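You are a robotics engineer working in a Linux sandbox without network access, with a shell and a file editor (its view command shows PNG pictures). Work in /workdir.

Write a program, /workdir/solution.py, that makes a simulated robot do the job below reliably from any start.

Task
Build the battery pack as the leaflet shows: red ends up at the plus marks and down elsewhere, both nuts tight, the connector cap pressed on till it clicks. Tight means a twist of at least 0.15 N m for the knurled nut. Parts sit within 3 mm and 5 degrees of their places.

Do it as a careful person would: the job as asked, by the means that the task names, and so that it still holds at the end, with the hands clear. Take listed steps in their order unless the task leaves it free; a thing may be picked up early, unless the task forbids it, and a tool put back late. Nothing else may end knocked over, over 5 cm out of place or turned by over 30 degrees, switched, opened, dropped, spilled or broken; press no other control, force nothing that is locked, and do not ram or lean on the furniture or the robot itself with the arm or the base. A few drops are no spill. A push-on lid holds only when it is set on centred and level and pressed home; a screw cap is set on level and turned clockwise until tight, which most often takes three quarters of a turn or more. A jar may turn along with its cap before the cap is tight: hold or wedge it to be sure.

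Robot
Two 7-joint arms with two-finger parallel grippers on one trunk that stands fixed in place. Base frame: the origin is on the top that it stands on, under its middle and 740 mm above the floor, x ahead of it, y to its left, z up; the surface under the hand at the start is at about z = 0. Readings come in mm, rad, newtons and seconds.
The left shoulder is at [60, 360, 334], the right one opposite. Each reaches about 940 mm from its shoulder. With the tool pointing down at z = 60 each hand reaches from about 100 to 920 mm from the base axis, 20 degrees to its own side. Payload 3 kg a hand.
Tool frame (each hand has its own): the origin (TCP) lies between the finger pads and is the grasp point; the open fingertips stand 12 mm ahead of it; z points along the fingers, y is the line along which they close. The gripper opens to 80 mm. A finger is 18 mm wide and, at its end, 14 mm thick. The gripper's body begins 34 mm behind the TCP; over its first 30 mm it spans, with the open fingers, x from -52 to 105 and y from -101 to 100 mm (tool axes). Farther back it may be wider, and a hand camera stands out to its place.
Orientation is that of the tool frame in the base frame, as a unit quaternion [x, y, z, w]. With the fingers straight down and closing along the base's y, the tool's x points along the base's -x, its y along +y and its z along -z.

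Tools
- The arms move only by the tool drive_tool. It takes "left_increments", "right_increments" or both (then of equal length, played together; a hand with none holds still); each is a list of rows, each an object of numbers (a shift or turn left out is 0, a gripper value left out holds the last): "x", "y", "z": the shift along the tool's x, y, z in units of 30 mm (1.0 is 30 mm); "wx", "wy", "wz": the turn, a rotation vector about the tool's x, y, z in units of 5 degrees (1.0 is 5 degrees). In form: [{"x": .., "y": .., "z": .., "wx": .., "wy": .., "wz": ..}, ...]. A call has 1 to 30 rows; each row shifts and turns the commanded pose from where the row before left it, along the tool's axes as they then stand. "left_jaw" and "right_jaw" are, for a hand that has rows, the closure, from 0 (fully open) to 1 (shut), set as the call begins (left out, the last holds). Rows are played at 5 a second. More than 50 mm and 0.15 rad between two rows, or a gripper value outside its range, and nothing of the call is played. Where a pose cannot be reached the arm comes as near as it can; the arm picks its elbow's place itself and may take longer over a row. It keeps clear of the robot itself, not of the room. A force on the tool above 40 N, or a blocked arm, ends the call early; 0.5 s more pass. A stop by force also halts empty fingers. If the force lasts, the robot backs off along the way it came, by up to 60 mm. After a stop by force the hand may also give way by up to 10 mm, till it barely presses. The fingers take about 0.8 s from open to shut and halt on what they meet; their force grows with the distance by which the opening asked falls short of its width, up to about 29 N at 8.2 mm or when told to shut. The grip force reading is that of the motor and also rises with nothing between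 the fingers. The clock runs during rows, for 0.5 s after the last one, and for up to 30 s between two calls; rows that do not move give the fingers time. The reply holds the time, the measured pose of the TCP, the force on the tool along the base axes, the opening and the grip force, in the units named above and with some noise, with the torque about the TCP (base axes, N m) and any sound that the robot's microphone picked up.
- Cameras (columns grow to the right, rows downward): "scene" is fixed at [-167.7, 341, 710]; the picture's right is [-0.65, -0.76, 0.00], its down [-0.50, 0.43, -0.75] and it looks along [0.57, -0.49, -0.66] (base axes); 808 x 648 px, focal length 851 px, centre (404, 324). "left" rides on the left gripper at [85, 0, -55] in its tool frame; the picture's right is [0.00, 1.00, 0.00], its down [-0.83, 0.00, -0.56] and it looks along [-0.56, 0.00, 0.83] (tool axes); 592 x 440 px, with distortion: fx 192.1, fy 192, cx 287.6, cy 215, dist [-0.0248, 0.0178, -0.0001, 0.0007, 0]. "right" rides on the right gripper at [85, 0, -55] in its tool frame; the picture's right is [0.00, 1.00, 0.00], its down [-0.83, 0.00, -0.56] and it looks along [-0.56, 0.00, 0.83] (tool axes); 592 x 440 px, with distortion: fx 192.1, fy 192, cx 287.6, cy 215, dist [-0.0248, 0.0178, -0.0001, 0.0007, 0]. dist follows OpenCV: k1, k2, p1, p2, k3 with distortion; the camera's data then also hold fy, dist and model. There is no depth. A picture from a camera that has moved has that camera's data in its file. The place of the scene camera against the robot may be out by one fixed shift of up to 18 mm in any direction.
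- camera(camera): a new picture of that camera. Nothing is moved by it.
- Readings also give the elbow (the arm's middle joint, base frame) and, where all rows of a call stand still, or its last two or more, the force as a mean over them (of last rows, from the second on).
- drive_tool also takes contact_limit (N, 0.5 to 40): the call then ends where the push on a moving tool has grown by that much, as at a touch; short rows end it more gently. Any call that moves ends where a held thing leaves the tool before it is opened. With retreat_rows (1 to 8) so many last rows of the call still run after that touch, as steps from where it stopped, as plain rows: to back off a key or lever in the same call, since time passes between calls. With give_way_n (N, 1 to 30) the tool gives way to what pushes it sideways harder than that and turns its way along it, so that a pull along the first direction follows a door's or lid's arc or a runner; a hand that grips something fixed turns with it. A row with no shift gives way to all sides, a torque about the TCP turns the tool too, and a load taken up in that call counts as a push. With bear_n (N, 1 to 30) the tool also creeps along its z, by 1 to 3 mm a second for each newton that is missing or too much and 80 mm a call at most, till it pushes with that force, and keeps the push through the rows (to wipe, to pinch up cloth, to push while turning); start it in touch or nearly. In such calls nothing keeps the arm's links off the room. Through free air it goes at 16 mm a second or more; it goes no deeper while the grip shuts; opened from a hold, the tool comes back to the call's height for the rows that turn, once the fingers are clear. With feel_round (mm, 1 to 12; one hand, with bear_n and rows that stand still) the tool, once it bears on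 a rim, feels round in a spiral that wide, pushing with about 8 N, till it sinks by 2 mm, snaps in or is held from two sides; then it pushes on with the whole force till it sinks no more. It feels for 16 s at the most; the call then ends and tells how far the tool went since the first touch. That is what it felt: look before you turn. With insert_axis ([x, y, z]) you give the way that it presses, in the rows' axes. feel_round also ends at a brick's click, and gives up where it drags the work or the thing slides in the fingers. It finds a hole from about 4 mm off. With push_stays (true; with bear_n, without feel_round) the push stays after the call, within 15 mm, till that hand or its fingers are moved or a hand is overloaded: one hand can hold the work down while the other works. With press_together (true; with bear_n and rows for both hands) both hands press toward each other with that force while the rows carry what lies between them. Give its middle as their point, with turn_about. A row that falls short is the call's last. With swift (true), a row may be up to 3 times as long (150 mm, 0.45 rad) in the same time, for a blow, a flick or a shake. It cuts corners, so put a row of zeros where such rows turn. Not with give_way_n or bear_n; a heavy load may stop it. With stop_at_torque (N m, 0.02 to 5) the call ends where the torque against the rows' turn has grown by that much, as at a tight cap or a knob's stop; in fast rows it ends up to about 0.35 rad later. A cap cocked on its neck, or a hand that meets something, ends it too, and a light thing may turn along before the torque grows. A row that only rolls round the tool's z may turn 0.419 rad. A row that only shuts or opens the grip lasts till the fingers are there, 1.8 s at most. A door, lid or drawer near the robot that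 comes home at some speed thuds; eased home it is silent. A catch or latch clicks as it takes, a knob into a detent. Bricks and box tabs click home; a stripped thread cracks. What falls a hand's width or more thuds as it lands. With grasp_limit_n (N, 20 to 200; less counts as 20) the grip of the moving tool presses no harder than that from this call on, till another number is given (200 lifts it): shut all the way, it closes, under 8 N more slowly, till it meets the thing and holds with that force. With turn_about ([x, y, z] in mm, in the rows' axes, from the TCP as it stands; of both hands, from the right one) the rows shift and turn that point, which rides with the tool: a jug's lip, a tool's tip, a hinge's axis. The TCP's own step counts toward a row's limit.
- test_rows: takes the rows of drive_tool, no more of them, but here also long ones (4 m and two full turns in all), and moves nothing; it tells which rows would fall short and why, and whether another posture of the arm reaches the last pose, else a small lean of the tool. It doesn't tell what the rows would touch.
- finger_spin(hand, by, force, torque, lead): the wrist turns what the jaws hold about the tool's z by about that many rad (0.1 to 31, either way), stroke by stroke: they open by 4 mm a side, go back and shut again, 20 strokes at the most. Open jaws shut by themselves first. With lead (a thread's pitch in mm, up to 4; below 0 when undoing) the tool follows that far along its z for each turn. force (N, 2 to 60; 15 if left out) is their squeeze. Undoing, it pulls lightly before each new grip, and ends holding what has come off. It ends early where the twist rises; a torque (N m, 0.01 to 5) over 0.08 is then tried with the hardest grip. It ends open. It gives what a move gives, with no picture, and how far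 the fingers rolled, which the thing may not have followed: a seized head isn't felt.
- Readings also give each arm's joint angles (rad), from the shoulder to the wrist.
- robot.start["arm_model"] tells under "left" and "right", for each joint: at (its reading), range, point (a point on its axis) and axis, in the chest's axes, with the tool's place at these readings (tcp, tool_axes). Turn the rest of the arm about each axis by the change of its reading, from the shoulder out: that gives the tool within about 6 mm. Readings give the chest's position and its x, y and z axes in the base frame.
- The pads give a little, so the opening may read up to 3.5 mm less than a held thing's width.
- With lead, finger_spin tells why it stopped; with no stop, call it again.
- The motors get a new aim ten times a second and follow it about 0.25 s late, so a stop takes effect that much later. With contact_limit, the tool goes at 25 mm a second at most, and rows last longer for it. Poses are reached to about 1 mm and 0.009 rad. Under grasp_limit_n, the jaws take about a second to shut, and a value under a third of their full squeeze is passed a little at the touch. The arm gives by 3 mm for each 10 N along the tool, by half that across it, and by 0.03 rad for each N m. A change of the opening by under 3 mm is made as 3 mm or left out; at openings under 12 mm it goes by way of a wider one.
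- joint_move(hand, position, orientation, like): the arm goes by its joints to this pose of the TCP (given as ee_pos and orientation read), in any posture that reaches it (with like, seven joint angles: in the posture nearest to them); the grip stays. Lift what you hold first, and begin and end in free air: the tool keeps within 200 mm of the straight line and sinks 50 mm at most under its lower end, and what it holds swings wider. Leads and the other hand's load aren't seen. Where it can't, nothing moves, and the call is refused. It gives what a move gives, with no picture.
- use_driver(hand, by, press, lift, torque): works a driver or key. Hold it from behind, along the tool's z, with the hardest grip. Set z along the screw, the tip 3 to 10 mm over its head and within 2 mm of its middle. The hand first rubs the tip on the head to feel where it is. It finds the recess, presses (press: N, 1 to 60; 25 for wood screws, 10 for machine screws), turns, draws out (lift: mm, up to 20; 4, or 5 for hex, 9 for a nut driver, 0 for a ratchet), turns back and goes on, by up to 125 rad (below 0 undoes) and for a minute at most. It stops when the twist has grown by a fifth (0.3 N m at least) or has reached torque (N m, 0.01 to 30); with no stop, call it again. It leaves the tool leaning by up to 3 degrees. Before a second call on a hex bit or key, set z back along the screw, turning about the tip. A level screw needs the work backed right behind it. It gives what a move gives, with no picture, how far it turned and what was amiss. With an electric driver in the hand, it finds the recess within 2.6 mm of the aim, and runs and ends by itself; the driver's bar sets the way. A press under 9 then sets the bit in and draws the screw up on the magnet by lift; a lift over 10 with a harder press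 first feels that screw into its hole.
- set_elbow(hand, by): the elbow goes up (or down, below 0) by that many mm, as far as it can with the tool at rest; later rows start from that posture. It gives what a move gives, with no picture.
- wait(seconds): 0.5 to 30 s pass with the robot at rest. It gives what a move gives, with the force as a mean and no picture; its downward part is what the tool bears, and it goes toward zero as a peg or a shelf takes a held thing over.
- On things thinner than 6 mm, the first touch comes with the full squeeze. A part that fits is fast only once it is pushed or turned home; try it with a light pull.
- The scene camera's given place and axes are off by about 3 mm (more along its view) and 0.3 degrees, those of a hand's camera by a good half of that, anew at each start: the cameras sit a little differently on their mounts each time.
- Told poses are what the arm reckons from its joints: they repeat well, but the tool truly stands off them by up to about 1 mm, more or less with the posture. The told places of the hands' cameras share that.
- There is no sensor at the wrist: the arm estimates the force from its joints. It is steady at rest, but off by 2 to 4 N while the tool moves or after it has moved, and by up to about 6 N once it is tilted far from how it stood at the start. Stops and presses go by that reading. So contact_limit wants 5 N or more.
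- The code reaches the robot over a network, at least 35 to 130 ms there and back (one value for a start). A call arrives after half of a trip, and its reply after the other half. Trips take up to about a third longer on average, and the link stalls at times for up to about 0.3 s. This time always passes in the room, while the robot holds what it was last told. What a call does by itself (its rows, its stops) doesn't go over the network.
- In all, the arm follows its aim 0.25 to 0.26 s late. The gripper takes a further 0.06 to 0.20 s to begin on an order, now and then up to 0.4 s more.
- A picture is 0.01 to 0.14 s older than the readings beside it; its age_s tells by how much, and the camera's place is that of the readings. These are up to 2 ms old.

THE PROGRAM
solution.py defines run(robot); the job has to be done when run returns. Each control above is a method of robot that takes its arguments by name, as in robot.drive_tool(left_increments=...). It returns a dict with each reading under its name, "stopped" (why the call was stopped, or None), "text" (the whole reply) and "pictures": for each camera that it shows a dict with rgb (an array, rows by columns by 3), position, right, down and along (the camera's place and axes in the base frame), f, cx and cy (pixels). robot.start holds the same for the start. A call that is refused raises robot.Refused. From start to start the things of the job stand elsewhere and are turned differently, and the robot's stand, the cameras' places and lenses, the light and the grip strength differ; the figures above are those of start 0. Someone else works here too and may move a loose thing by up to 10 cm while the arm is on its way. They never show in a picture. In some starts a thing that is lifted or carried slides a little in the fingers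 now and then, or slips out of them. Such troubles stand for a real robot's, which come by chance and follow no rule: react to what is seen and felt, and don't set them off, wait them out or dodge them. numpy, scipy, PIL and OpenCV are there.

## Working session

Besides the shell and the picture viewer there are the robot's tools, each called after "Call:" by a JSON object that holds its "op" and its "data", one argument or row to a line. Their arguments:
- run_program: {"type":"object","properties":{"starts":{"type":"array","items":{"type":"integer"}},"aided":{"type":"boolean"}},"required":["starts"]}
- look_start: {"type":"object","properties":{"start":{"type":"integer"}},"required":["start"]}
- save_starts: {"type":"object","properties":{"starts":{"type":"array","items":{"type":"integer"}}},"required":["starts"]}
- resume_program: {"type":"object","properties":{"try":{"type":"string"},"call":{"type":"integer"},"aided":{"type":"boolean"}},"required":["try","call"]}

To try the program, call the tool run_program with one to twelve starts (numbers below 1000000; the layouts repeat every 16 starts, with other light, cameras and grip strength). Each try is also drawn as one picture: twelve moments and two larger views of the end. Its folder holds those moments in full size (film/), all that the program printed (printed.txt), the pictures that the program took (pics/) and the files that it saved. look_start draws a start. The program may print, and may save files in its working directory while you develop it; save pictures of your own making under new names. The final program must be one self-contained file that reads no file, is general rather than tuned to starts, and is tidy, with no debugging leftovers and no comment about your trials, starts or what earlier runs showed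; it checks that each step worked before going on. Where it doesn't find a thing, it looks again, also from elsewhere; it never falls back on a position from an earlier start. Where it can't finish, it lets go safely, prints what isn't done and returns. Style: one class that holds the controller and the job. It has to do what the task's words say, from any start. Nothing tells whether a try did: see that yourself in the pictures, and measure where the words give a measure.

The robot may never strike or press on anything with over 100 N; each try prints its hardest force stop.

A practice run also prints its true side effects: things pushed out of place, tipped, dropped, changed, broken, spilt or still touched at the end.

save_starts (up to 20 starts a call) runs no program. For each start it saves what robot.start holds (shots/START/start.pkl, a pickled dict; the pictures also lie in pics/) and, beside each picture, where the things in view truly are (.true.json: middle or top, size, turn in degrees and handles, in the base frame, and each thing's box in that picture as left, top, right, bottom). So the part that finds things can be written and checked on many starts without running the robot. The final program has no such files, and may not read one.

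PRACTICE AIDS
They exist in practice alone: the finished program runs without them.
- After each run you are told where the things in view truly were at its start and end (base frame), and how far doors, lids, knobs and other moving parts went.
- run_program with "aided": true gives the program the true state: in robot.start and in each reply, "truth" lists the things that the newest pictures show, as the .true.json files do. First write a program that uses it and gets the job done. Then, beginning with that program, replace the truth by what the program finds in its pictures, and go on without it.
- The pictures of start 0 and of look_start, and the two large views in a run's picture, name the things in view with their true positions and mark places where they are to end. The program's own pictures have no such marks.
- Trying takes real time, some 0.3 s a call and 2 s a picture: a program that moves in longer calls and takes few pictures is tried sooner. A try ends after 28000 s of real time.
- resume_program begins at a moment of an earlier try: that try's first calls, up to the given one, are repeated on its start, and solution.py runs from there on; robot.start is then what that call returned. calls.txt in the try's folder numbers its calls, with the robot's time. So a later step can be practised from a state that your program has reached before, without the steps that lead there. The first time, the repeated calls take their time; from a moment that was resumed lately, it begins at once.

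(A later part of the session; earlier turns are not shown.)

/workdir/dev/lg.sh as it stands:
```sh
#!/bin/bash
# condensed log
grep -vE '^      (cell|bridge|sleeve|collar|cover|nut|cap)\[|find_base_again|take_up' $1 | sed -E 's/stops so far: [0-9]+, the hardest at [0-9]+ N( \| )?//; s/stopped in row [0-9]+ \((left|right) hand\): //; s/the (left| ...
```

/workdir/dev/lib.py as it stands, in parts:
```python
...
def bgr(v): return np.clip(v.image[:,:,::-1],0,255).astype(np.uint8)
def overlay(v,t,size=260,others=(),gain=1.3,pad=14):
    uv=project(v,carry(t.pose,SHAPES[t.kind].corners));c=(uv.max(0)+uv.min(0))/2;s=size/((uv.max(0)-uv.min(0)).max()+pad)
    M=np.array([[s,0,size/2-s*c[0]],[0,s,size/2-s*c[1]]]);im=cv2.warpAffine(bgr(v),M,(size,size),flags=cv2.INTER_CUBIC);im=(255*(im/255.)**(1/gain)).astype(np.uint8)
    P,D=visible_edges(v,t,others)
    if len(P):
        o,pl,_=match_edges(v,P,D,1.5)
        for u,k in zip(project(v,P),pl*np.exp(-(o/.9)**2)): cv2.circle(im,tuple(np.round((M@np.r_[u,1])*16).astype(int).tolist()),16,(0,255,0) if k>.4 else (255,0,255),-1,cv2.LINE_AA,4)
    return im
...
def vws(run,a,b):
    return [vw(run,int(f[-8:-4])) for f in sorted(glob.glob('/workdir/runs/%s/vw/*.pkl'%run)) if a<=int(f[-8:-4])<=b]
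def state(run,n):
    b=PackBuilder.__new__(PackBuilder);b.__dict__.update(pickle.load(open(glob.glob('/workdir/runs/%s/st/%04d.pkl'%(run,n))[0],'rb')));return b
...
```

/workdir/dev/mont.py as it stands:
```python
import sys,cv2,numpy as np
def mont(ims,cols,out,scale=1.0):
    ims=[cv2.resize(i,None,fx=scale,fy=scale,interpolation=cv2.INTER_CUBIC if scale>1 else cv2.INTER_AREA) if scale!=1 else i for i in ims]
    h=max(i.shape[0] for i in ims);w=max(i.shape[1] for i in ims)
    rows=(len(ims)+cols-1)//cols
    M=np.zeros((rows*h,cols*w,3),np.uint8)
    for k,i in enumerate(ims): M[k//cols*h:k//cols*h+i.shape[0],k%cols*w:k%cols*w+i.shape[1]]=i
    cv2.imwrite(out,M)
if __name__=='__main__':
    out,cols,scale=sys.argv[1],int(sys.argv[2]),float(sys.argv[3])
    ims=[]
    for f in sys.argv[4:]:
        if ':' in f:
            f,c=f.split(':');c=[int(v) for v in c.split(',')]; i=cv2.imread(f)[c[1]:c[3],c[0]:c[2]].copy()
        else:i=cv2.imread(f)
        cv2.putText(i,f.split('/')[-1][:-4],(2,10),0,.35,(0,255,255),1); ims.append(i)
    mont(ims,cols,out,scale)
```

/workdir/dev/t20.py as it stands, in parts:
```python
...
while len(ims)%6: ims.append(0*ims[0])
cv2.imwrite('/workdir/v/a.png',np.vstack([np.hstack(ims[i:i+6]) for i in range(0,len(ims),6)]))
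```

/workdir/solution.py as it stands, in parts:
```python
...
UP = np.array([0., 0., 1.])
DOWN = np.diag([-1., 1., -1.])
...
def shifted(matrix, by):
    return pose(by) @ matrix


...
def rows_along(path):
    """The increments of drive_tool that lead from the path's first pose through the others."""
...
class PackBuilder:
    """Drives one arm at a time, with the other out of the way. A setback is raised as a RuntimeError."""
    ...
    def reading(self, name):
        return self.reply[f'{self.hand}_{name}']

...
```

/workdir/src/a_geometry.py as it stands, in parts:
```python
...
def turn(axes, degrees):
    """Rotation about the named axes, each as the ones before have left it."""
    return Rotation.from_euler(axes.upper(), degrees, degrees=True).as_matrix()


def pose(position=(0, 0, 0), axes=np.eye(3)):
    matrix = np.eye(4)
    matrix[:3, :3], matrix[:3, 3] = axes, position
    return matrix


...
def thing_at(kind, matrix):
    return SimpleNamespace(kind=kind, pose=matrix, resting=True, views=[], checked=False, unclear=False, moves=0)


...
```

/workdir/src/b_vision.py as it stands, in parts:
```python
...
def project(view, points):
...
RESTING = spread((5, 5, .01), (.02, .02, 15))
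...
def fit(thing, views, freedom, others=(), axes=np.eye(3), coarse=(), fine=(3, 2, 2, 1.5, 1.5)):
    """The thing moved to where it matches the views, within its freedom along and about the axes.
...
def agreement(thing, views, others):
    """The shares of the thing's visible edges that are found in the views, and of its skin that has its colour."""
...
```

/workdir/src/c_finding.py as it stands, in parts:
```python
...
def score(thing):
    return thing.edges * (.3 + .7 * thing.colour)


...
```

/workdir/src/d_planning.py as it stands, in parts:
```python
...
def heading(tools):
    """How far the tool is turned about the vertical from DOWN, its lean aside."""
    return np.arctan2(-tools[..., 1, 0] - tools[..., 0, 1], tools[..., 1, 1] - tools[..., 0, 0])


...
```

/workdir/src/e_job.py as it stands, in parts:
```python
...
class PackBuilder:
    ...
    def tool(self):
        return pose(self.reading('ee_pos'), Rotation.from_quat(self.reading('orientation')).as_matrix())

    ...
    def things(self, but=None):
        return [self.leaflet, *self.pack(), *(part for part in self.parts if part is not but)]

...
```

```bash
cd /workdir; sed -n '765,773p' runs/022_start8/calls.txt | cut -c1-300; cat > dev/t22.py <<'E'
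from lib import *
run='022_start8'
ims=[]
for v in vws(run,67,73)+vws(run,671,740):
    T=[t for t in v.truth if t['name'].endswith('nut') and (abs(t['centre'][2]-103)>2)]
    if not T: continue
    t=min(T,key=lambda t:np.linalg.norm(np.array(t['centre'])-v.tool[:3,3]));p=np.array(t['centre'],float)
    print(v.n,t['centre'],t['yaw'],t.get('tilt'))
    uv=project(v,p);d=np.linalg.norm(v.pose[:3,3]-p);r=192*20/d;s=200/(2*r)
    M=np.array([[s,0,100-s*uv[0]],[0,s,100-s*uv[1]]]);im=cv2.warpAffine(bgr(v),M,(200,200),flags=cv2.INTER_CUBIC)
    cv2.putText(im,'%d h%d t%s'%(v.n,np.degrees(heading(v.tool)),t.get('tilt')),(3,14),0,.45,(255,255,255),1,cv2.LINE_AA);ims.append(im)
while len(ims)%6: ims.append(0*ims[0])
cv2.imwrite('/workdir/v/a.png',np.vstack([np.hstack(ims[i:i+6]) for i in range(0,len(ims),6)]))
E
cd dev; OMP_NUM_THREADS=1 python t22.py 2>&1 | head -70
```

```text
765 1117.3 s camera
766 1118.6 s drive_tool
767 1119.6 s drive_tool
768 1120.5 s drive_tool
769 1121.5 s drive_tool
770 1122.5 s drive_tool
771 1122.7 s test_rows
772 1122.8 s test_rows
773 1122.9 s test_rows
67 [275.0, -3.0, 21.0] -176.0 0
70 [179.0, 62.0, 7.0] -91.0 180
73 [179.0, 62.0, 7.0] -91.0 180
674 [179.0, 62.0, 7.0] -91.0 180
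676 [179.0, 62.0, 7.0] -91.0 180
686 [261.0, -240.0, 138.0] 76.0 105
692 [257.0, -244.0, 24.0] -171.0 90
696 [257.0, -244.0, 24.0] -171.0 90
699 [257.0, -244.0, 24.0] -171.0 90
704 [257.0, -244.0, 24.0] -171.0 90
706 [257.0, -244.0, 24.0] -171.0 90
718 [241.0, -240.0, 141.0] 150.0 177
723 [242.0, -239.0, 21.0] 150.0 180
726 [242.0, -239.0, 21.0] 150.0 180
729 [242.0, -239.0, 21.0] 150.0 180
735 [242.0, -239.0, 21.0] 150.0 180
737 [242.0, -239.0, 21.0] 150.0 180
```

View /workdir/v/a.png

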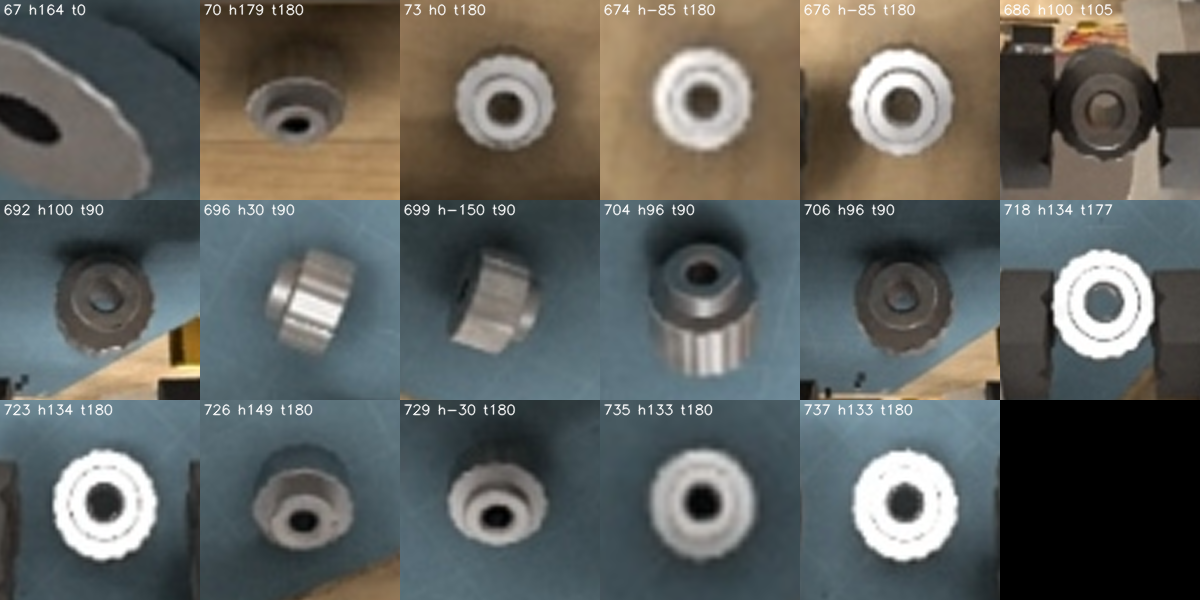

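```bash
cd /workdir; cat > dev/t22.py <<'E'
from lib import *
run='022_start8'
b=state(run,699) if glob.glob('/workdir/runs/%s/st/0699.pkl'%run) else None
V=vws(run,692,699)
ims=[]
for sgn in (1,-1):
  for views in (V,V[1:]):
    best=None
    for dy in (-4,-2,0,2,4):
      for yaw in (-15,0,15):
        t=thing_at('nut',pose((257,-244+dy,23.8),turn('zy',(-90*sgn+9+yaw,-90))))
        t=fit(t,views,RESTING)
        if best is None or score(t)>score(best):best=t
    t=best;print(sgn,t.pose[:3,3],t.pose[:3,2],t.edges,t.colour,score(t))
  ims+=[overlay(v,t,300) for v in V]
cv2.imwrite('/workdir/v/a.png',np.vstack([np.hstack(ims[i:i+3]) for i in range(0,len(ims),3)]))
t0=time.time()
for i in range(100): agreement(t,V,b.things())
print(time.time()-t0)
t0=time.time()
for i in range(20): fit(t,V,RESTING,b.things())
print((time.time()-t0)/20)
E
cd dev; OMP_NUM_THREADS=1 python t22.py 2>&1 | head -70
```

```text
1 [ 256.3  -243.21   23.8 ] [-0.15  0.99  0.  ] 0.6413852760741231 0.9315068493150684 0.6106339272212541
1 [ 256.24 -243.24   23.8 ] [-0.15  0.99  0.  ] 0.677439221182044 0.9230769230769231 0.640961724656857
-1 [ 256.3  -243.06   23.8 ] [ 0.2  -0.98 -0.  ] 0.43228159687615325 0.8873239436619719 0.398186146981696
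-1 [ 256.15 -243.09   23.8 ] [ 0.17 -0.99 -0.  ] 0.44604310816478365 0.8679245283018868 0.40480516042879416
1.2863173484802246
0.044323647022247316
```

View /workdir/v/a.png

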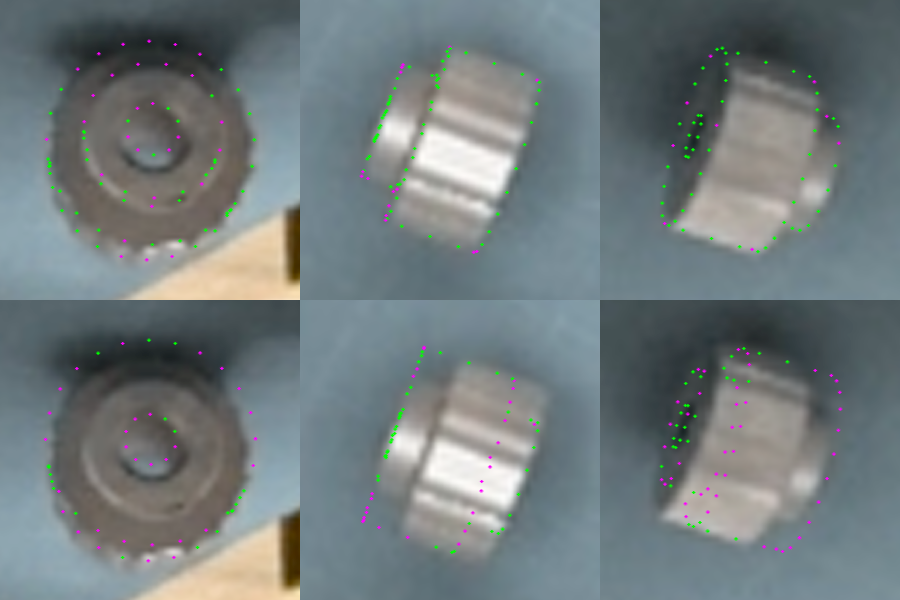

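```bash
cd /workdir; cat src/[a-e]_*.py > solution.py; cat >> solution.py <<'E'

def run(robot):
    np.set_printoptions(precision=2, suppress=True, linewidth=200)
    b = PackBuilder.__new__(PackBuilder); b.robot = robot; b.hand = 'left'; b.held = None; b.snaps = 0
    b.reply = robot.wait(seconds=.5); b.aim = b.tool()
    def show(t): print(t, b.reading('ee_pos'), b.reading('joint angles'), b.reading('elbow'), [l[:200] for l in b.reply['text'].split('\n') if not l.startswith(('time', 'left_', 'right_', 'chest'))])
    def test(n, path): print(n, robot.test_rows(left_increments=rows_along([b.aim, *path]))['text'][:230])
    show('at')
    for n, d in dict(up=UP, back=-b.aim[:3, 2], x=(1, 0, 0), xup=(.7, 0, .7), ym=(0, -1, 0), yp=(0, 1, 0)).items():
        test(n, [shifted(b.aim, 60 * np.array(d))])
    test('upright', [pose(b.aim[:3, 3] + 30 * UP, turn('z', np.degrees(heading(b.aim))) @ DOWN)])
    for by in (60, -120, 60):
        try:
            b.reply = robot.set_elbow(hand='left', by=by); show('elbow %d' % by); b.aim = b.tool(); test('up', [shifted(b.aim, 60 * UP)])
        except Exception as e: print(e)
E
```

```text
(no output)
```

Call:
{"op": "resume_program", "data": {
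  "try": "runs/022_start8",
  "call": 770
}}

```text
start 8: the program ran to its end; ended at 1128 s after 14 calls; force stops 0; side effects: none; picture: runs/023_start8/film.png
truly, at the start (base frame, mm): lithium cell middle [362.0, 178.0, 47.0], turned -90.0 degrees; lithium cell middle [217.0, 176.0, 47.0], turned -117.0 degrees; lithium cell middle [362.0, 132.0, 47.0], turned 50.0 degrees; lithium cell middle [424.0, 132.0, 47.0], turned 120.0 degrees; lithium cell middle [362.0, 86.0, 47.0], turned -170.0 degrees; lithium cell middle [424.0, 86.0, 47.0], turned -100.0 degrees; lithium cell middle [501.0, -93.0, 27.0], turned 122.0 degrees; lithium cell middle [444.0, -174.0, 47.0], turned -74.0 degrees; rod sleeve middle [199.0, 222.0, 15.0], turned -149.0 degrees; contact bridge middle [255.0, -181.0, 22.0], turned 84.0 degrees; rod sleeve middle [294.0, -113.0, 29.0], turned -88.0 degrees; contact bridge middle [238.0, -379.0, 8.0], turned -63.0 degrees; cell collar middle [430.0, -268.0, 24.0], turned -90.0 degrees; pack cover middle [344.0, -272.0, 25.0], turned -90.0 degrees; knurled nut middle [179.0, 62.0, 7.0], turned -91.0 degrees; knurled nut middle [275.0, -3.0, 21.0], turned -176.0 degrees
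truly, at the end (base frame, mm): lithium cell middle [351.0, -104.0, 52.0], turned 119.0 degrees; lithium cell middle [329.0, -104.0, 52.0], turned -97.0 degrees; lithium cell middle [351.0, -81.0, 52.0], turned 166.0 degrees; contact bridge middle [340.0, -47.0, 92.0], turned 90.0 degrees; contact bridge middle [339.0, -92.0, 92.0], turned -90.0 degrees; cell collar middle [340.0, -70.0, 80.0], turned -91.0 degrees; pack cover middle [340.0, -70.0, 93.0], turned -91.0 degrees; knurled nut middle [242.0, -239.0, 21.0], turned 150.0 degrees; cell holder middle [340.0, -84.0, 60.0], turned -90.0 degrees; battery kit board middle [340.0, -70.0, 13.0], turned -90.0 degrees; orange crew t-shirt middle [99.0, -650.0, 30.0], its own corners (two of the hem, then the upper outer ends) [[21.0, -629.0, 2.0], [87.0, -679.0, 5.0], [86.0, -736.0, 1.0], [43.0, -561.0, 1.0]], the middle of its top edge [197.0, -675.0, 9.0], 18% lying open; battery kit leaflet middle [607.0, -72.0, 133.0], turned -91.0 degrees; folded orange t-shirt middle [90.0, -1073.0, 31.0], turned -89.0 degrees; folded orange t-shirt middle [99.0, -1068.0, 10.0], turned -91.0 degrees
at [235.9, -235.1, 53.0] [0.864, 0.709, 0.538, 2.084, -2.126, 0.929, -0.667] [197.0, 134.9, 528.0] []
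up left hand would fall short: row 1 (row 1: the arm would meet the robot's body; short by 50.0 mm and 0.0 rad; no clear posture reaches the last pose from here; it does with the tool turned by [-0.192, -0.087, -0.157] rad about the 
back left hand would fall short: row 1 (row 1: the arm would meet the robot's body; short by 60.0 mm and 0.0 rad; no clear posture reaches the last pose from here; it does with the tool turned by [-0.192, -0.087, -0.157] rad about the 
x every row is in reach
xup every row is in reach
ym left hand would fall short: row 1 (row 1: the arm would meet the robot's body; short by 60.0 mm and 0.0 rad; no clear posture reaches the last pose from here)
yp every row is in reach
upright every row is in reach
elbow 60 [236.0, -235.0, 52.4] [0.969, 0.677, 0.426, 2.075, -2.098, 0.873, -0.632] [177.1, 129.0, 533.0] ['left hand out of reach, approached as far as the arm can: row 1']
up left hand would fall short: row 1 (row 1: the arm would meet the robot's body; short by 50.0 mm and 0.0 rad; no clear posture reaches the last pose from here; it does with the tool turned by [-0.192, -0.087, -0.157] rad about the 
elbow -120 [236.6, -235.0, 53.1] [0.304, 1.208, 1.115, 2.154, -2.443, 1.379, -1.009] [331.9, 197.0, 412.9] []
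up every row is in reach
elbow 60 [235.5, -234.8, 52.3] [0.471, 0.974, 0.948, 2.126, -2.302, 1.215, -0.857] [286.1, 169.0, 472.0] []
up every row is in reach
```

```bash
cd /workdir; dev/lg.sh runs/022_start2/log.txt | grep -vE 'fit_in.fit|pick.refit|confirm|recover|withdraw|touch$' | cut -c1-140 | head -130
```

```text
[0 0s None] begin
[8 10s left] look_at_base 
[27 34s left] survey 
[52 50s left] inspect cell[452. -83.4 23.3] up[0.9 0 0.5]
[58 88s left] inspect cell[374.1 135.6 46.5] up[0 0. -1.]
[64 100s left] inspect cell[312.3 135.5 46.5] up[0 0 -1.]
[70 114s left] inspect cell[374.2 181.8 46.5] up[0 0. -1.]
[76 129s left] inspect bridge[190.8 -307.7 18.4] up[0.3 0.3 0.9]
 test: left hand would fall short: row 3, 4 (row 3: the arm would meet the other arm; short by 49.0 mm and 0.14 rad; another posture of the 
 test: left hand would fall short: row 5, 6 (row 5: the arm would meet the other arm; short by 47.0 mm and 0.0 rad; another posture of the a
 test: left hand would fall short: row 5, 6 (row 5: the arm would meet the other arm; short by 43.0 mm and 0.14 rad; another posture of the 
 test: left hand would fall short: row 6, 7 (row 6: the arm would meet the other arm; short by 38.0 mm and 0.0 rad; another posture of the a
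 test: left hand would fall short: row 3, 4 (row 3: the arm would meet the other arm; short by 42.0 mm and 0.122 rad; another posture of the
 test: left hand would fall short: row 5, 6 (row 5: the arm would meet the other arm; short by 24.0 mm and 0.0 rad; another posture of the a
 test: left hand would fall short: row 3, 4 (row 3: the arm would meet the other arm; short by 56.0 mm and 0.14 rad; another posture of the 
 test: left hand would fall short: row 5, 6 (row 5: the arm would meet the other arm; short by 58.0 mm and 0.0 rad; another posture of the a
 test: left hand would fall short: row 5, 6 (row 5: the arm would meet the other arm; short by 21.0 mm and 0.07 rad; another posture of the 
 test: left hand would fall short: row 6, 7 (row 6: the arm would meet the other arm; short by 29.0 mm and 0.0 rad; another posture of the a
 test: left hand would fall short: row 5, 6 (row 5: the arm would meet the other arm; short by 42.0 mm and 0.14 rad; another posture of the 
 test: left hand would fall short: row 6, 7 (row 6: the arm would meet the other arm; short by 31.0 mm and 0.0 rad; another posture of the a
[91 136s left] inspect sleeve[347.9 274.9 6.2] up[1. 0. -0.]
 test: left hand would fall short: row 4 (row 4: the arm would meet the robot's body; short by 36.0 mm and 0.0 rad; another posture of the a
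[98 152s left] inspect cap[147.6 -52.8 7.5] up[0 0. 1.]
[105 171s left] inspect nut[214.2 19.6 21. ] up[0. 0. 1.]
[111 182s left] inspect nut[141.2 99.4 7. ] up[0. 0 1.]
 base [290.5 -20.5 40.5 0. 0. -89.9] missing {} clutter 98287
 test: left hand would fall short: row 3, 4 (row 3: the arm would meet the robot's body; short by 20.0 mm and 0.0 rad; another posture of th
 test: left hand would fall short: row 4, 5 (row 4: the arm would meet the robot's body; short by 20.0 mm and 0.0 rad; another posture of th
[121 198s left] pick cap[147.5 -52.9 7.5] up[-1. 0. -0.] grip([147.5 -52.9 13.8] -176/0 w15 o37 c5.0) 
[132 219s left] put_down [220. -180. 21.]
 held cap s0.37 d[3.5 0.2 -0.3 0. 0. 0. ]
 put_down.refit cap e0.52 c0.67 s0.40 d[-0.5 -0.9 0 0. 0. 1.2]
[141 228s left] inspect cap[219.5 -180.9 21. ] up[-1. 0. 0.]
 test: left hand would fall short: row 3, 4 (row 3: the arm would meet the other arm; short by 1.0 mm and 0.14 rad; another posture of the a
 test: left hand would fall short: row 3, 4 (row 3: the arm would meet the other arm; short by 11.0 mm and 0.035 rad; another posture of the
 test: left hand would fall short: row 4, 5, 6 (row 4: joint 7 at its end (1 is at the shoulder); short by 0.0 mm and 0.105 rad; another pos
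[152 239s left] pick cell[360.6 -85.3 46.5] up[0. 0. 1.] grip([360.6 -85.3 81. ] -135/0 w18 o30 c0.0) 
[162 251s left] fit_in cell[-34.5 -11.5 11.5] [279. 14. 63.]
 held cell s0.52 d[0.3 0 -0.2 0 0. 0. ] true-est [-0.6 0.5 0.5]
[177 264s left] pick cell[348.6 -121.4 46.5] up[0. 0. 1.] grip([348.6 -121.4 81. ] 3/0 w18 o30 c0.0) 
[191 281s left] fit_in cell[-34.5 11.5 11.5] [302. 14.1 63. ]
 held cell s0.59 d[0. 0.1 0. 0. 0 0 ] true-est [-0.1 0.1 0.6]
[211 309s right] look_at_base
[229 331s right] pick cell[312.1 227.6 46.5] up[0 0. -1.] grip([312.1 227.6 81. ] -118/0 w18 o30 c0.0) 
 drive_ [312.1 226.7 100.9] F [1.8, -1.9, -0.9] w 0.0 the held thing left the tool
Setback: the cell has slipped out of the fingers
[243 354s right] survey 
[268 370s right] inspect cell[312.9 226.6 46.5] up[0 0. -1.]
 base [290.1 -20.8 40.5 0 0 -89.9] missing {} clutter 8327
[276 392s right] pick cell[374.6 135.7 46.5] up[0. 0. -1.] grip([374.6 135.7 81. ] 138/0 w18 o30 c0.0) 
[290 412s right] fit_in cell[-11.5 -11.5 11.5] [278.6 -9.3 63. ]
 held cell s0.64 d[-0.4 -0.1 -0.2 0 0 0. ] true-est [-0.1 0.3 0.4]
[303 424s right] pick cell[312.5 135.5 46.5] up[0 0. -1.] grip([312.5 135.5 81. ] -130/0 w18 o30 c0.0) 
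[317 442s right] fit_in cell[-11.5 11.5 11.5] [301.6 -9.2 63. ]
 held cell s0.51 d[0 -0.2 0.1 0 0. 0 ] true-est [0.1 1.4 0.2]
[331 454s right] pick cell[220.2 133.3 46.5] up[0 0. 1.] grip([220.2 133.3 81. ] 102/0 w18 o30 c0.0) 
[345 471s right] fit_in cell[11.5 -11.5 11.5] [278.6 -32.3 63. ]
 held cell s0.64 d[-0.1 0.1 0.1 0 0 0. ] true-est [0.1 2.1 0.3]
[360 484s right] pick cell[374.5 181.7 46.5] up[0 0. -1.] grip([374.5 181.7 81. ] -118/0 w18 o30 c0.0) 
[370 498s right] fit_in cell[34.5 -11.5 11.5] [278.7 -55.3 63. ]
 drive_ [330.9 71.9 189. ] F [1.1, -1.0, -0.9] w 0.0 heard: thud | the held thing left the tool
Setback: the cell has slipped out of the fingers
[375 506s right] survey 
 base [289.6 -20.3 40.5 0 0 -90.1] missing {} clutter 7312
[402 523s right] pick cell[313.2 226.9 46.5] up[0 0 -1.] grip([313.2 226.9 81. ] 142/0 w18 o30 c0.0) 
 drive_ [313. 226.5 100.6] F [1.0, -1.2, -1.2] w 0.0 the held thing left the tool
Setback: the cell has slipped out of the fingers
[414 553s right] survey 
[439 570s right] inspect cell[311.6 227.1 46.5] up[0. 0. -1.]
 base [289.6 -20.4 40.5 0 0 -90. ] missing {} clutter 6997
[447 593s right] pick cell[337.8 89.1 46.5] up[0. 0. -1.] grip([337.8 89.1 81. ] 108/0 w18 o30 c0.0) 
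[457 609s right] fit_in cell[34.5 -11.5 11.5] [278.1 -54.9 63. ]
 held cell s0.51 d[0.3 0.1 0.1 0. 0 0 ] true-est [0.1 0.6 0.4]
[472 621s right] pick cell[312.1 227.1 46.5] up[0 0. -1.] grip([312.1 227.1 81. ] -118/0 w18 o30 c0.0) 
[482 636s right] fit_in cell[34.5 11.5 11.5] [301.1 -54.9 63. ]
 held cell s0.65 d[-0.1 -0.4 0.3 0 0. 0 ] true-est [0. 1.7 -0.5]
[497 649s right] pick cell[451.6 -83. 24.2] up[0.9 0. 0.5] grip([448.4 -83. 30. ] 0/-9 w18 o30 c0.3) 
[507 667s right] put_down [380. -100. 23.]
 drive_ [379.9 -99.8 136.9] F [1.4, -1.8, -0.1] w 0.0 heard: thud | the held thing left the tool
Setback: the cell has slipped out of the fingers
[512 673s right] survey 
[537 690s right] inspect cell[387.4 -108.1 23. ] up[1. 0. -0.]
 base [289.9 -20.7 40.5 0 -0.1 -90.2] missing {'cell': 1} clutter 7193
[549 729s right] survey
[574 748s right] inspect cell[366.9 -61.2 23. ] up[1. 0 0.]
[580 770s right] inspect bridge[190.7 -308.5 15.8] up[0.2 0.3 0.9]
 base [290. -20.1 40.5 0 -0.1 -90.1] missing {} clutter 7042
[582 770s right] pick cell[366.7 -61.6 23. ] up[1. 0. 0.] grip([366.7 -61.6 28.7] 144/-9 w65 o77 c0.1) 
[592 790s right] put_down [380. -100. 23.]
 held cell s0.73 d[0.4 -3.1 0.9 0. 0 0. ] true-est [0.5 2.9 -0.3]
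 put_down.refit cell e0.44 c0.91 s0.41 d[-1.9 3.4 0. 0. 0 0.1] true-est [0.9 1.6 0 ]
[603 799s right] pick cell[378.1 -96.6 23. ] up[1. 0. 0.] grip([388. -86.7 30.3] 45/34 w18 o30 c3.8) 
[615 815s right] put_down [380. -120. 46.5]
 held cell s0.56 d[-0.5 -0.4 0.3 0 0. 0. ] true-est [1.2 0.5 0.3]
 put_down.refit cell e0.67 c0.92 s0.64 d[-0.7 -0.1 0 0. 0 -0.6] true-est [0.7 0.1 0.5]
[625 825s right] pick cell[379.3 -120.1 46.5] up[0 0. 1.] grip([379.3 -120.1 81. ] 6/0 w18 o30 c0.0) 
[639 843s right] fit_in cell[11.5 11.5 11.5] [301.5 -31.6 63. ]
 held cell s0.66 d[0.1 -0.1 0.1 0 0 0 ] true-est [0.5 1.1 0.2]
[651 853s right] pick sleeve[384.3 283.7 14.3] up[0. 0. 1.] grip([384.3 283.7 30.8] -115/0 w12 o24 c0.0) 
[665 872s right] fit_in sleeve[-60. 0. 15.] [290.1 39.9 55.4]
 held sleeve s0.66 d[-0.8 -0.3 -0.3 0. 0. 0 ] true-est [-0.3 0.6 1.2]
[680 890s right] pick sleeve[348.3 275.9 6.2] up[1. 0. 0.] grip([349.5 287.8 16. ] -95/-25 w12 o24 c3.6) 
[692 908s right] put_down [360. 300. 15.]
 held sleeve s0.53 d[-0.5 -0.5 0 0 0. 0. ] true-est [-0.2 1. 1.2]
 put_down.refit sleeve e0.60 c0.90 s0.56 d[-0.2 -2.6 0 0. 0. 0 ] true-est [-2.8 2.6 0.7]
 test: right hand would fall short: row 3, 4, 5 (row 3: the arm is stretched; short by 3.0 mm and 0.663 rad; another posture of the arm reac
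[703 919s right] pick sleeve[359.8 297.4 14.3] up[0. 0. -1.] grip([359.8 297.4 30.8] -28/0 w12 o24 c0.0) 
[714 936s right] fit_in sleeve[60. 0. 15.] [289.9 -80.1 55.5]
 held sleeve s0.59 d[-0.8 0.1 -0.2 0. 0. 0 ] true-est [-0.3 0.3 0.1]
[729 953s right] pick collar[384.5 -243.6 24. ] up[0 0. 1.] grip([384.5 -243.6 27.5] 91/0 w52 o64 c0.0) 
 drive_ [384.4 -245.3 47.5] F [1.3, -1.6, -1.8] w 28.8 the held thing left the tool
Setback: the collar has slipped out of the fingers
[746 974s right] survey 
 base [289.9 -20.5 40.5 0 -0.1 -90. ] missing {} clutter 6911
[773 991s right] pick collar[384.8 -244.6 24. ] up[0. 0. 1.] grip([384.8 -244.6 27.5] 92/0 w52 o64 c0.0) 
[783 1018s right] fit_in collar[0. 0. 39.5] [289.9 -20.5 80. ]
 held collar s0.40 d[-0.5 0.1 0.1 -0.2 0 0.3] true-est [0. 0.6 0.6]
[797 1031s right] pick bridge[164.2 157.3 21.5] up[0. 0 1.] grip([164.2 157.3 33. ] -104/0 w13 o25 c0.0) 
[809 1048s right] fit_in bridge[-23. 0. 51.5] [289.9 2.5 92. ]
 held bridge s0.44 d[0.1 -0.4 -0.1 0. 0. 0. ] true-est [0.8 1.3 -0.2]
[829 1074s left] pick bridge[190.8 -308.5 15.9] up[0.2 0.3 0.9] grip([190.9 -313.3 27.8] -133/-14 w13 o25 c2.4) 
[840 1088s left] put_down [380. -260. 21.5]
 held bridge s0.51 d[-0.1 -0.1 0.7 0. 0. 0. ] true-est [-1.1 0.2 -0.3]
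 put_down.refit bridge e0.78 c0.86 s0.70 d[-0.4 -0.3 0. 0 0. 0.1] true-est [-0.6 0.3 0.5]
[850 1096s left] pick bridge[379.6 -260.3 21.5] up[0 0. 1.] grip([379.6 -260.3 33. ] -89/0 w13 o25 c0.0) 
[864 1112s left] fit_in bridge[23. 0. 51.5] [289.8 -43.5 92. ]
 held bridge s0.41 d[-0.1 -0.2 0.2 0 0 0 ] true-est [-0.6 1.2 -0.6]
[875 1120s left] pick cover[294.7 -222.7 25. ] up[0 0. 1.] grip([294.7 -222.7 28. ] -89/0 w52 o64 c0.0) 
[884 1131s left] fit_in cover[0. 0. 52.5] [289.9 -20.5 93. ]
 held cover s0.56 d[0.2 -0.2 0.3 0.2 0. 0.1] true-est [-0.9 0.5 -0.2]
```

```bash
cd /workdir; for r in runs/021_start1 runs/021_start3 runs/022_*; do echo -n "$r: "; grep -E '\] pick |slipped' $r/log.txt | sed -E 's/.*left\] pick (...).*/L/; s/.*right\] pick.*/R/; s/Setback.*/!/' | tr -d '\n'; echo; done; sed -n '/^\[883/,$p' runs/022_start2/log.txt | cut -c1-150 | head -5; dev/lg.sh runs/022_start2/log.txt | grep -vE 'fit_in.fit|pick.refit|confirm|recover|withdraw|touch$' | cut -c1-140 | tail -n +131;  dev/lg.sh runs/022_start7/log.txt | grep -vE 'fit_in.fit|pick.refit|confirm|recover|withdraw|touch$|held cell|fit_in' | cut -c1-140
```

```text
runs/021_start1: LL!LLLLLL!LRRRRRLRLLLLLLL
runs/021_start3: LRLRLRLRLLLRLLRLLLL
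runs/022_start0: LLLLLLLLLLLLLLLLLLLRRRR
runs/022_start2: LLLR!RRRR!R!RRR!RRRRRRR!RRLLLRRLL
runs/022_start7: LLRRRRRRRRRLLLLLLLLL
runs/022_start8: LLLLR!RRRRRRRRR!RRLLLLLLLLLLLL
[906 1156s right] pick nut[141.3 99.4 7. ] up[0. 0 1.] grip([141.3 99.4 14. ] -3/0 w20 o32 c0.0) 
[920 1172s right] fit_in nut[-60. 0. 62.5] [289.9 39.5 107.4]
 held nut s0.54 d[-0.8 0.3 0. 0. 0 0 ] true-est [-0.5 0.1 0.2]
 drive_* [290.8 39.3 114.7] F [2.1, 1.1, -0.6] w 18.8 went: [-1.1, -1.3, -2.8] | sank
[932 1191s right] tighten
 finger [290.1 39.1 113.6] F [1.0, -2.4, 1.0] w 30.4 fingers rolled: 17.628 | strokes: 7
 finger [291.1 38.7 111.8] F [0.9, 0.0, -0.2] w 31.1 fingers rolled: 15.708 | strokes: 6
 finger [291.7 39. 110.7] F [0.4, -1.2, -1.1] w 30.6 fingers rolled: 5.253 | strokes: 5 | stopped: the twist at the wrist rose to the torque
[939 1358s right] pick nut[214.3 19.7 21. ] up[0 0. 1.] grip([214.3 19.7 29.7] 142/19 w19 o31 c0.5) 
[953 1376s right] put_down [380. -180. 21.]
 held nut s0.57 d[-0.4 -0.7 0.1 0. 0. 0 ] true-est [0.8 0.7 0.9]
 put_down.refit nut e0.67 c0.89 s0.62 d[0.5 0.3 0. 0. 0. 0. ] true-est [0.5 1.7 0 ]
[970 1400s left] pick nut[380.5 -179.7 21. ] up[0 0. 1.] grip([380.5 -179.7 28. ] 141/0 w19 o31 c0.0) 
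[980 1414s left] fit_in nut[60. 0. 62.5] [289.8 -80.5 107.5]
 held nut s0.49 d[-0.6 0.1 0.7 0. 0. 0 ] true-est [-0.1 0.6 -0.3]
[990 1423s left] tighten
 finger [290.2 -80.2 113.2] F [0.8, 2.2, 1.5] w 31.0 fingers rolled: 16.93 | strokes: 6
 finger [290.2 -79.9 111.3] F [1.2, 0.6, -0.4] w 31.0 fingers rolled: 15.708 | strokes: 6
 finger [290.5 -79.9 111.3] F [1.1, 0.5, 0.1] w 31.0 fingers rolled: 9.791 | strokes: 6 | stopped: the twist at the wrist rose to the torque
[997 1604s left] pick cap[220. -180.9 21.5] up[0 0. 1.] grip([220. -180.9 30.2] -89/29 w21 o33 c1.2) 
[1006 1615s left] fit_in cap[88. 0. -1.5] [289.9 -108.5 39.1]
 held cap s0.47 d[0. -2.4 -5.3 0 0 0 ]
[1012 1621s left] press_home 0
 drive_ [290.2 -108.3 47.6] F [0.8, -2.9, 14.7] w 20.8 heard: snap
The pack is built.
[0 0s None] begin
[8 11s left] look_at_base 
[27 37s left] survey 
[52 55s left] inspect cell[501. -77.9 23.7] up[0.9 0. 0.5]
[58 95s left] inspect cap[283.1 -116.7 21.5] up[0 0 1.]
[64 107s left] inspect nut[226.7 70.5 21. ] up[0. 0 1.]
[70 118s left] inspect nut[191.9 -46.7 7. ] up[0. 0 1.]
 base [340.1 -69.7 40.4 0 0.1 -89.9] missing {} clutter 41947
[78 132s left] pick cap[283.1 -116.7 21.5] up[0. 0. 1.] grip([283.1 -116.7 27.3] -25/0 w21 o35 c1.0) 
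[92 159s left] put_down [420. -60. 21.5]
 held cap s0.34 d[0.6 -0.2 0.8 0. 0. 0 ]
 put_down.refit cap e0.85 c0.75 s0.70 d[0.2 0.2 0 0 0 0.2]
[100 168s left] inspect cap[420.2 -59.8 21.5] up[0. 0 1.]
[108 177s left] pick cell[491. -139.3 32.5] up[0. 0 1.] grip([491. -139.3 67. ] -29/0 w18 o30 c0.0) 
[132 216s right] look_at_base
[150 237s right] pick cell[234.1 109.5 46.5] up[0 0. 1.] grip([234.1 109.5 81. ] 99/0 w18 o30 c0.0) 
 drive_* [353. -35. 86.1] F [-0.8, 0.2, 2.4] w 17.1 went: [2.4, -1.1, -21.8] | sank
[181 277s right] pick cell[424.2 86.6 46.5] up[0 0. -1.] grip([424.2 86.6 81. ] -129/0 w18 o30 c0.0) 
[209 310s right] pick cell[362.3 86.4 46.5] up[0. 0. -1.] grip([362.3 86.4 81. ] -20/0 w18 o30 c0.0) 
[232 335s right] pick cell[492. -178.1 32.5] up[0. 0 1.] grip([492. -178. 67.] -15/0 w18 o30 c0.0) 
[254 360s right] pick cell[361.8 178.3 46.5] up[0 0 -1.] grip([361.8 178.3 81. ] 168/0 w18 o30 c0.0) 
[279 387s right] pick cell[424. 132.6 46.5] up[0 0. -1.] grip([424. 132.6 81. ] -172/0 w18 o30 c0.0) 
[305 416s right] pick cell[501.1 -78. 23.7] up[0.9 0. 0.5] grip([497.7 -78. 29.4] 0/-10 w18 o30 c0.3) 
[314 433s right] put_down [500. -380. 9.]
 put_down.refit cell e0.63 c0.63 s0.47 d[-2.2 -1.2 0 0 0. -0.2] true-est [0.2 0.2 0. ]
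[324 443s right] pick cell[497.8 -381.2 9. ] up[1. 0. -0.] grip([511.2 -377.1 16.2] -163/-30 w18 o30 c4.0) 
[337 464s right] put_down [460. -400. 32.5]
 put_down.refit cell e0.70 c0.70 s0.56 d[0.4 0.2 0 0. 0 0 ] true-est [-0.4 -0.2 0.5]
[348 482s right] pick cell[460.4 -399.8 32.5] up[0 0 1.] grip([460.4 -399.8 67. ] 0/0 w18 o30 c0.0) 
[380 528s left] pick sleeve[233. -126.8 28.3] up[0. 0. 1.] grip([233. -126.8 44.8] -127/0 w12 o24 c0.0) 
 held sleeve s0.49 d[-0.2 0.2 -0.2 0. 0 0 ] true-est [-0.4 1. 0.4]
[401 552s left] pick sleeve[226.1 -75.6 28.3] up[0. 0 1.] grip([226.1 -75.6 44.8] -27/0 w12 o24 c0.0) 
 held sleeve s0.56 d[0.2 -0.2 0.3 0 0 0 ] true-est [-0.7 0 -0.2]
[426 582s left] pick collar[430. -265.7 24. ] up[0 0. 1.] grip([430. -265.7 27.5] -89/0 w52 o64 c0.0) 
 held collar s0.42 d[0.4 -0.2 0.3 -0.3 -0.6 0.3] true-est [-0.5 -0.2 0 ]
[453 612s left] pick bridge[229.4 -301.9 21.5] up[0. 0. 1.] grip([229.4 -301.9 33. ] -122/0 w13 o25 c0.0) 
 held bridge s0.50 d[0.1 0.1 -0.1 0. 0 0 ] true-est [-0.3 0.6 -0.2]
[475 637s left] pick bridge[277. -202.8 21.5] up[0 0. 1.] grip([277. -202.8 33.3] -98/14 w13 o25 c0.3) 
 held bridge s0.41 d[0. 0.1 -0.1 0 0. 0. ] true-est [-0.1 -0.8 0.1]
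 drive_* [341.5 -92.8 103.8] F [-1.1, 2.3, 4.4] w 12.9 went: [0.8, 1.1, -5.2] | sank
[506 673s left] pick cover[344.1 -271.7 25. ] up[0. 0 1.] grip([344.1 -271.7 28. ] -89/0 w52 o64 c0.0) 
 held cover s0.59 d[0.1 0. -0.1 -0.3 0.8 -0.2] true-est [-0.4 -0.3 0. ]
[529 697s left] pick nut[226.9 70.5 21. ] up[0. 0 1.] grip([226.9 70.5 28. ] 164/0 w19 o31 c0.0) 
 held nut s0.61 d[-0.2 0.6 0.5 0 0 0 ] true-est [-0.2 -0.9 0.1]
[543 715s left] tighten
 finger [339.3 -9.5 112. ] F [-0.4, 1.5, 2.4] w 31.2 fingers rolled: 17.279 | strokes: 7
 finger [339.5 -9.1 110.3] F [-2.2, 1.5, 3.5] w 30.9 fingers rolled: 18.85 | strokes: 7
 finger [339.3 -9.3 110.7] F [-1.2, 0.6, 1.2] w 30.9 fingers rolled: 2.269 | strokes: 3 | stopped: the twist at the wrist rose to the torque
[550 873s left] pick nut[192. -46.6 7. ] up[0. 0. 1.] grip([192. -46.6 14. ] -167/0 w19 o31 c0.0) 
 held nut s0.65 d[0.4 -0.1 0.1 0 0. 0 ] true-est [-0.5 0.3 0. ]
[569 896s left] tighten
 finger [339.3 -129.3 112.4] F [-1.1, 2.0, 2.4] w 30.3 fingers rolled: 19.199 | strokes: 7
 finger [339.3 -129.3 111.1] F [-2.2, 2.5, 1.7] w 31.5 fingers rolled: 15.533 | strokes: 6
 finger [339.1 -129.2 111.3] F [-1.3, 0.7, 1.3] w 30.9 fingers rolled: 4.294 | strokes: 4 | stopped: the twist at the wrist rose to the torq
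[576 1055s left] pick cap[420. -59.7 21.5] up[0. 0. 1.] grip([420. -59.7 30.2] -14/29 w21 o33 c1.2) 
 held cap s0.46 d[0 0.3 -0.1 0. 0 0 ]
[597 1084s left] press_home 0
 drive_ [340. -158.4 47.7] F [-2.0, 4.8, 14.4] w 20.7 heard: snap
The pack is built.
```

```bash
cd /workdir; sed -n '/^\[997/,$p' runs/022_start2/log.txt | cut -c1-200; cat > dev/t23.py <<'E'
import cv2,glob,sys,numpy as np
fs=[f for p in sys.argv[1:] for f in sorted(glob.glob(p))]
ims=[cv2.imread(f) for f in fs]
while len(ims)%5: ims.append(0*ims[0])
cv2.imwrite('/workdir/v/a.png',np.vstack([np.hstack(ims[i:i+5]) for i in range(0,len(ims),5)]))
E
ls runs/022_start2/ov | tail -12 | tr '\n' ' '; python dev/t23.py 'runs/022_start2/ov/10*.jpg' 'runs/022_start7/ov/05[89]*.jpg' 'runs/022_start7/ov/06*.jpg' 'runs/022_start2/ov/01[23]*held.jpg' 'runs/022_start7/ov/009*held.jpg'
```

```text
[997 1604s cpu228 left] pick cap[ 220.  -180.9   21.5] up[-0.  0.  1.] grip([ 220.  -180.9   30.2] -89/29 w21 o33 c1.2) 
    pick.refit cap e0.68 c0.82 s0.59 d[ 0.1 -0.   0.  -0.  -0.   0.4]
      drive_ [ 220.  -181.    30.2] F [-0.5, 1.3, 2.6] w 33.8 
[1006 1615s cpu228 left] fit_in cap[88.   0.  -1.5] [ 289.9 -108.5   39.1]
    held cap s0.47 d[ 0.  -2.4 -5.3 -0.  -0.  -0. ]
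    fit_in.fit base e0.55 c0.40 s0.32 d[ 0.2  0.6 -0.   0.  -0.   0.1]
      drive_ [ 289.8 -106.7   54.3] F [1.5, 1.0, 1.3] w 20.8 stopped in row 5 (left hand): touch
[1012 1621s cpu228 left] press_home 0
      drive_ [ 290.  -106.5   54. ] F [1.0, -0.9, 3.1] w 20.8 
      drive_ [ 290.3 -106.5   53.2] F [1.2, -2.0, 5.8] w 20.8 
      drive_ [ 290.3 -107.4   52.4] F [1.4, -2.8, 6.4] w 20.8 
      drive_ [ 290.1 -107.7   50. ] F [1.6, -4.5, 4.6] w 20.8 
      drive_ [ 290.2 -107.7   48.5] F [2.3, -4.4, 4.7] w 20.8 
      drive_ [ 290.2 -107.7   48.3] F [2.0, -2.9, 8.1] w 20.8 
      drive_ [ 290.2 -107.7   48.1] F [1.7, -1.7, 11.1] w 20.8 
      drive_ [ 290.2 -108.3   47.6] F [0.8, -2.9, 14.7] w 20.8 heard: snap
[1023 1632s cpu228 left] confirm cap[88.   0.  -1.5]
    confirm.fit cap e0.00 c0.00 s0.00 d[0. 0. 0. 0. 0. 0.]
    confirm.fit cap e0.62 c0.73 s0.50 d[ 0.   0.9  0.   0.   0.  -0. ]
[1027 1636s cpu228 left] withdraw
The pack is built.
0944_pick.jpg 0956_held.jpg 0961_put_down.jpg 0975_pick.jpg 0983_fit_in.jpg 0983_held.jpg 0995_confirm.jpg 1002_pick.jpg 1009_fit_in.jpg 1009_held.jpg 1024_confirm.jpg 1027_confirm.jpg 
```

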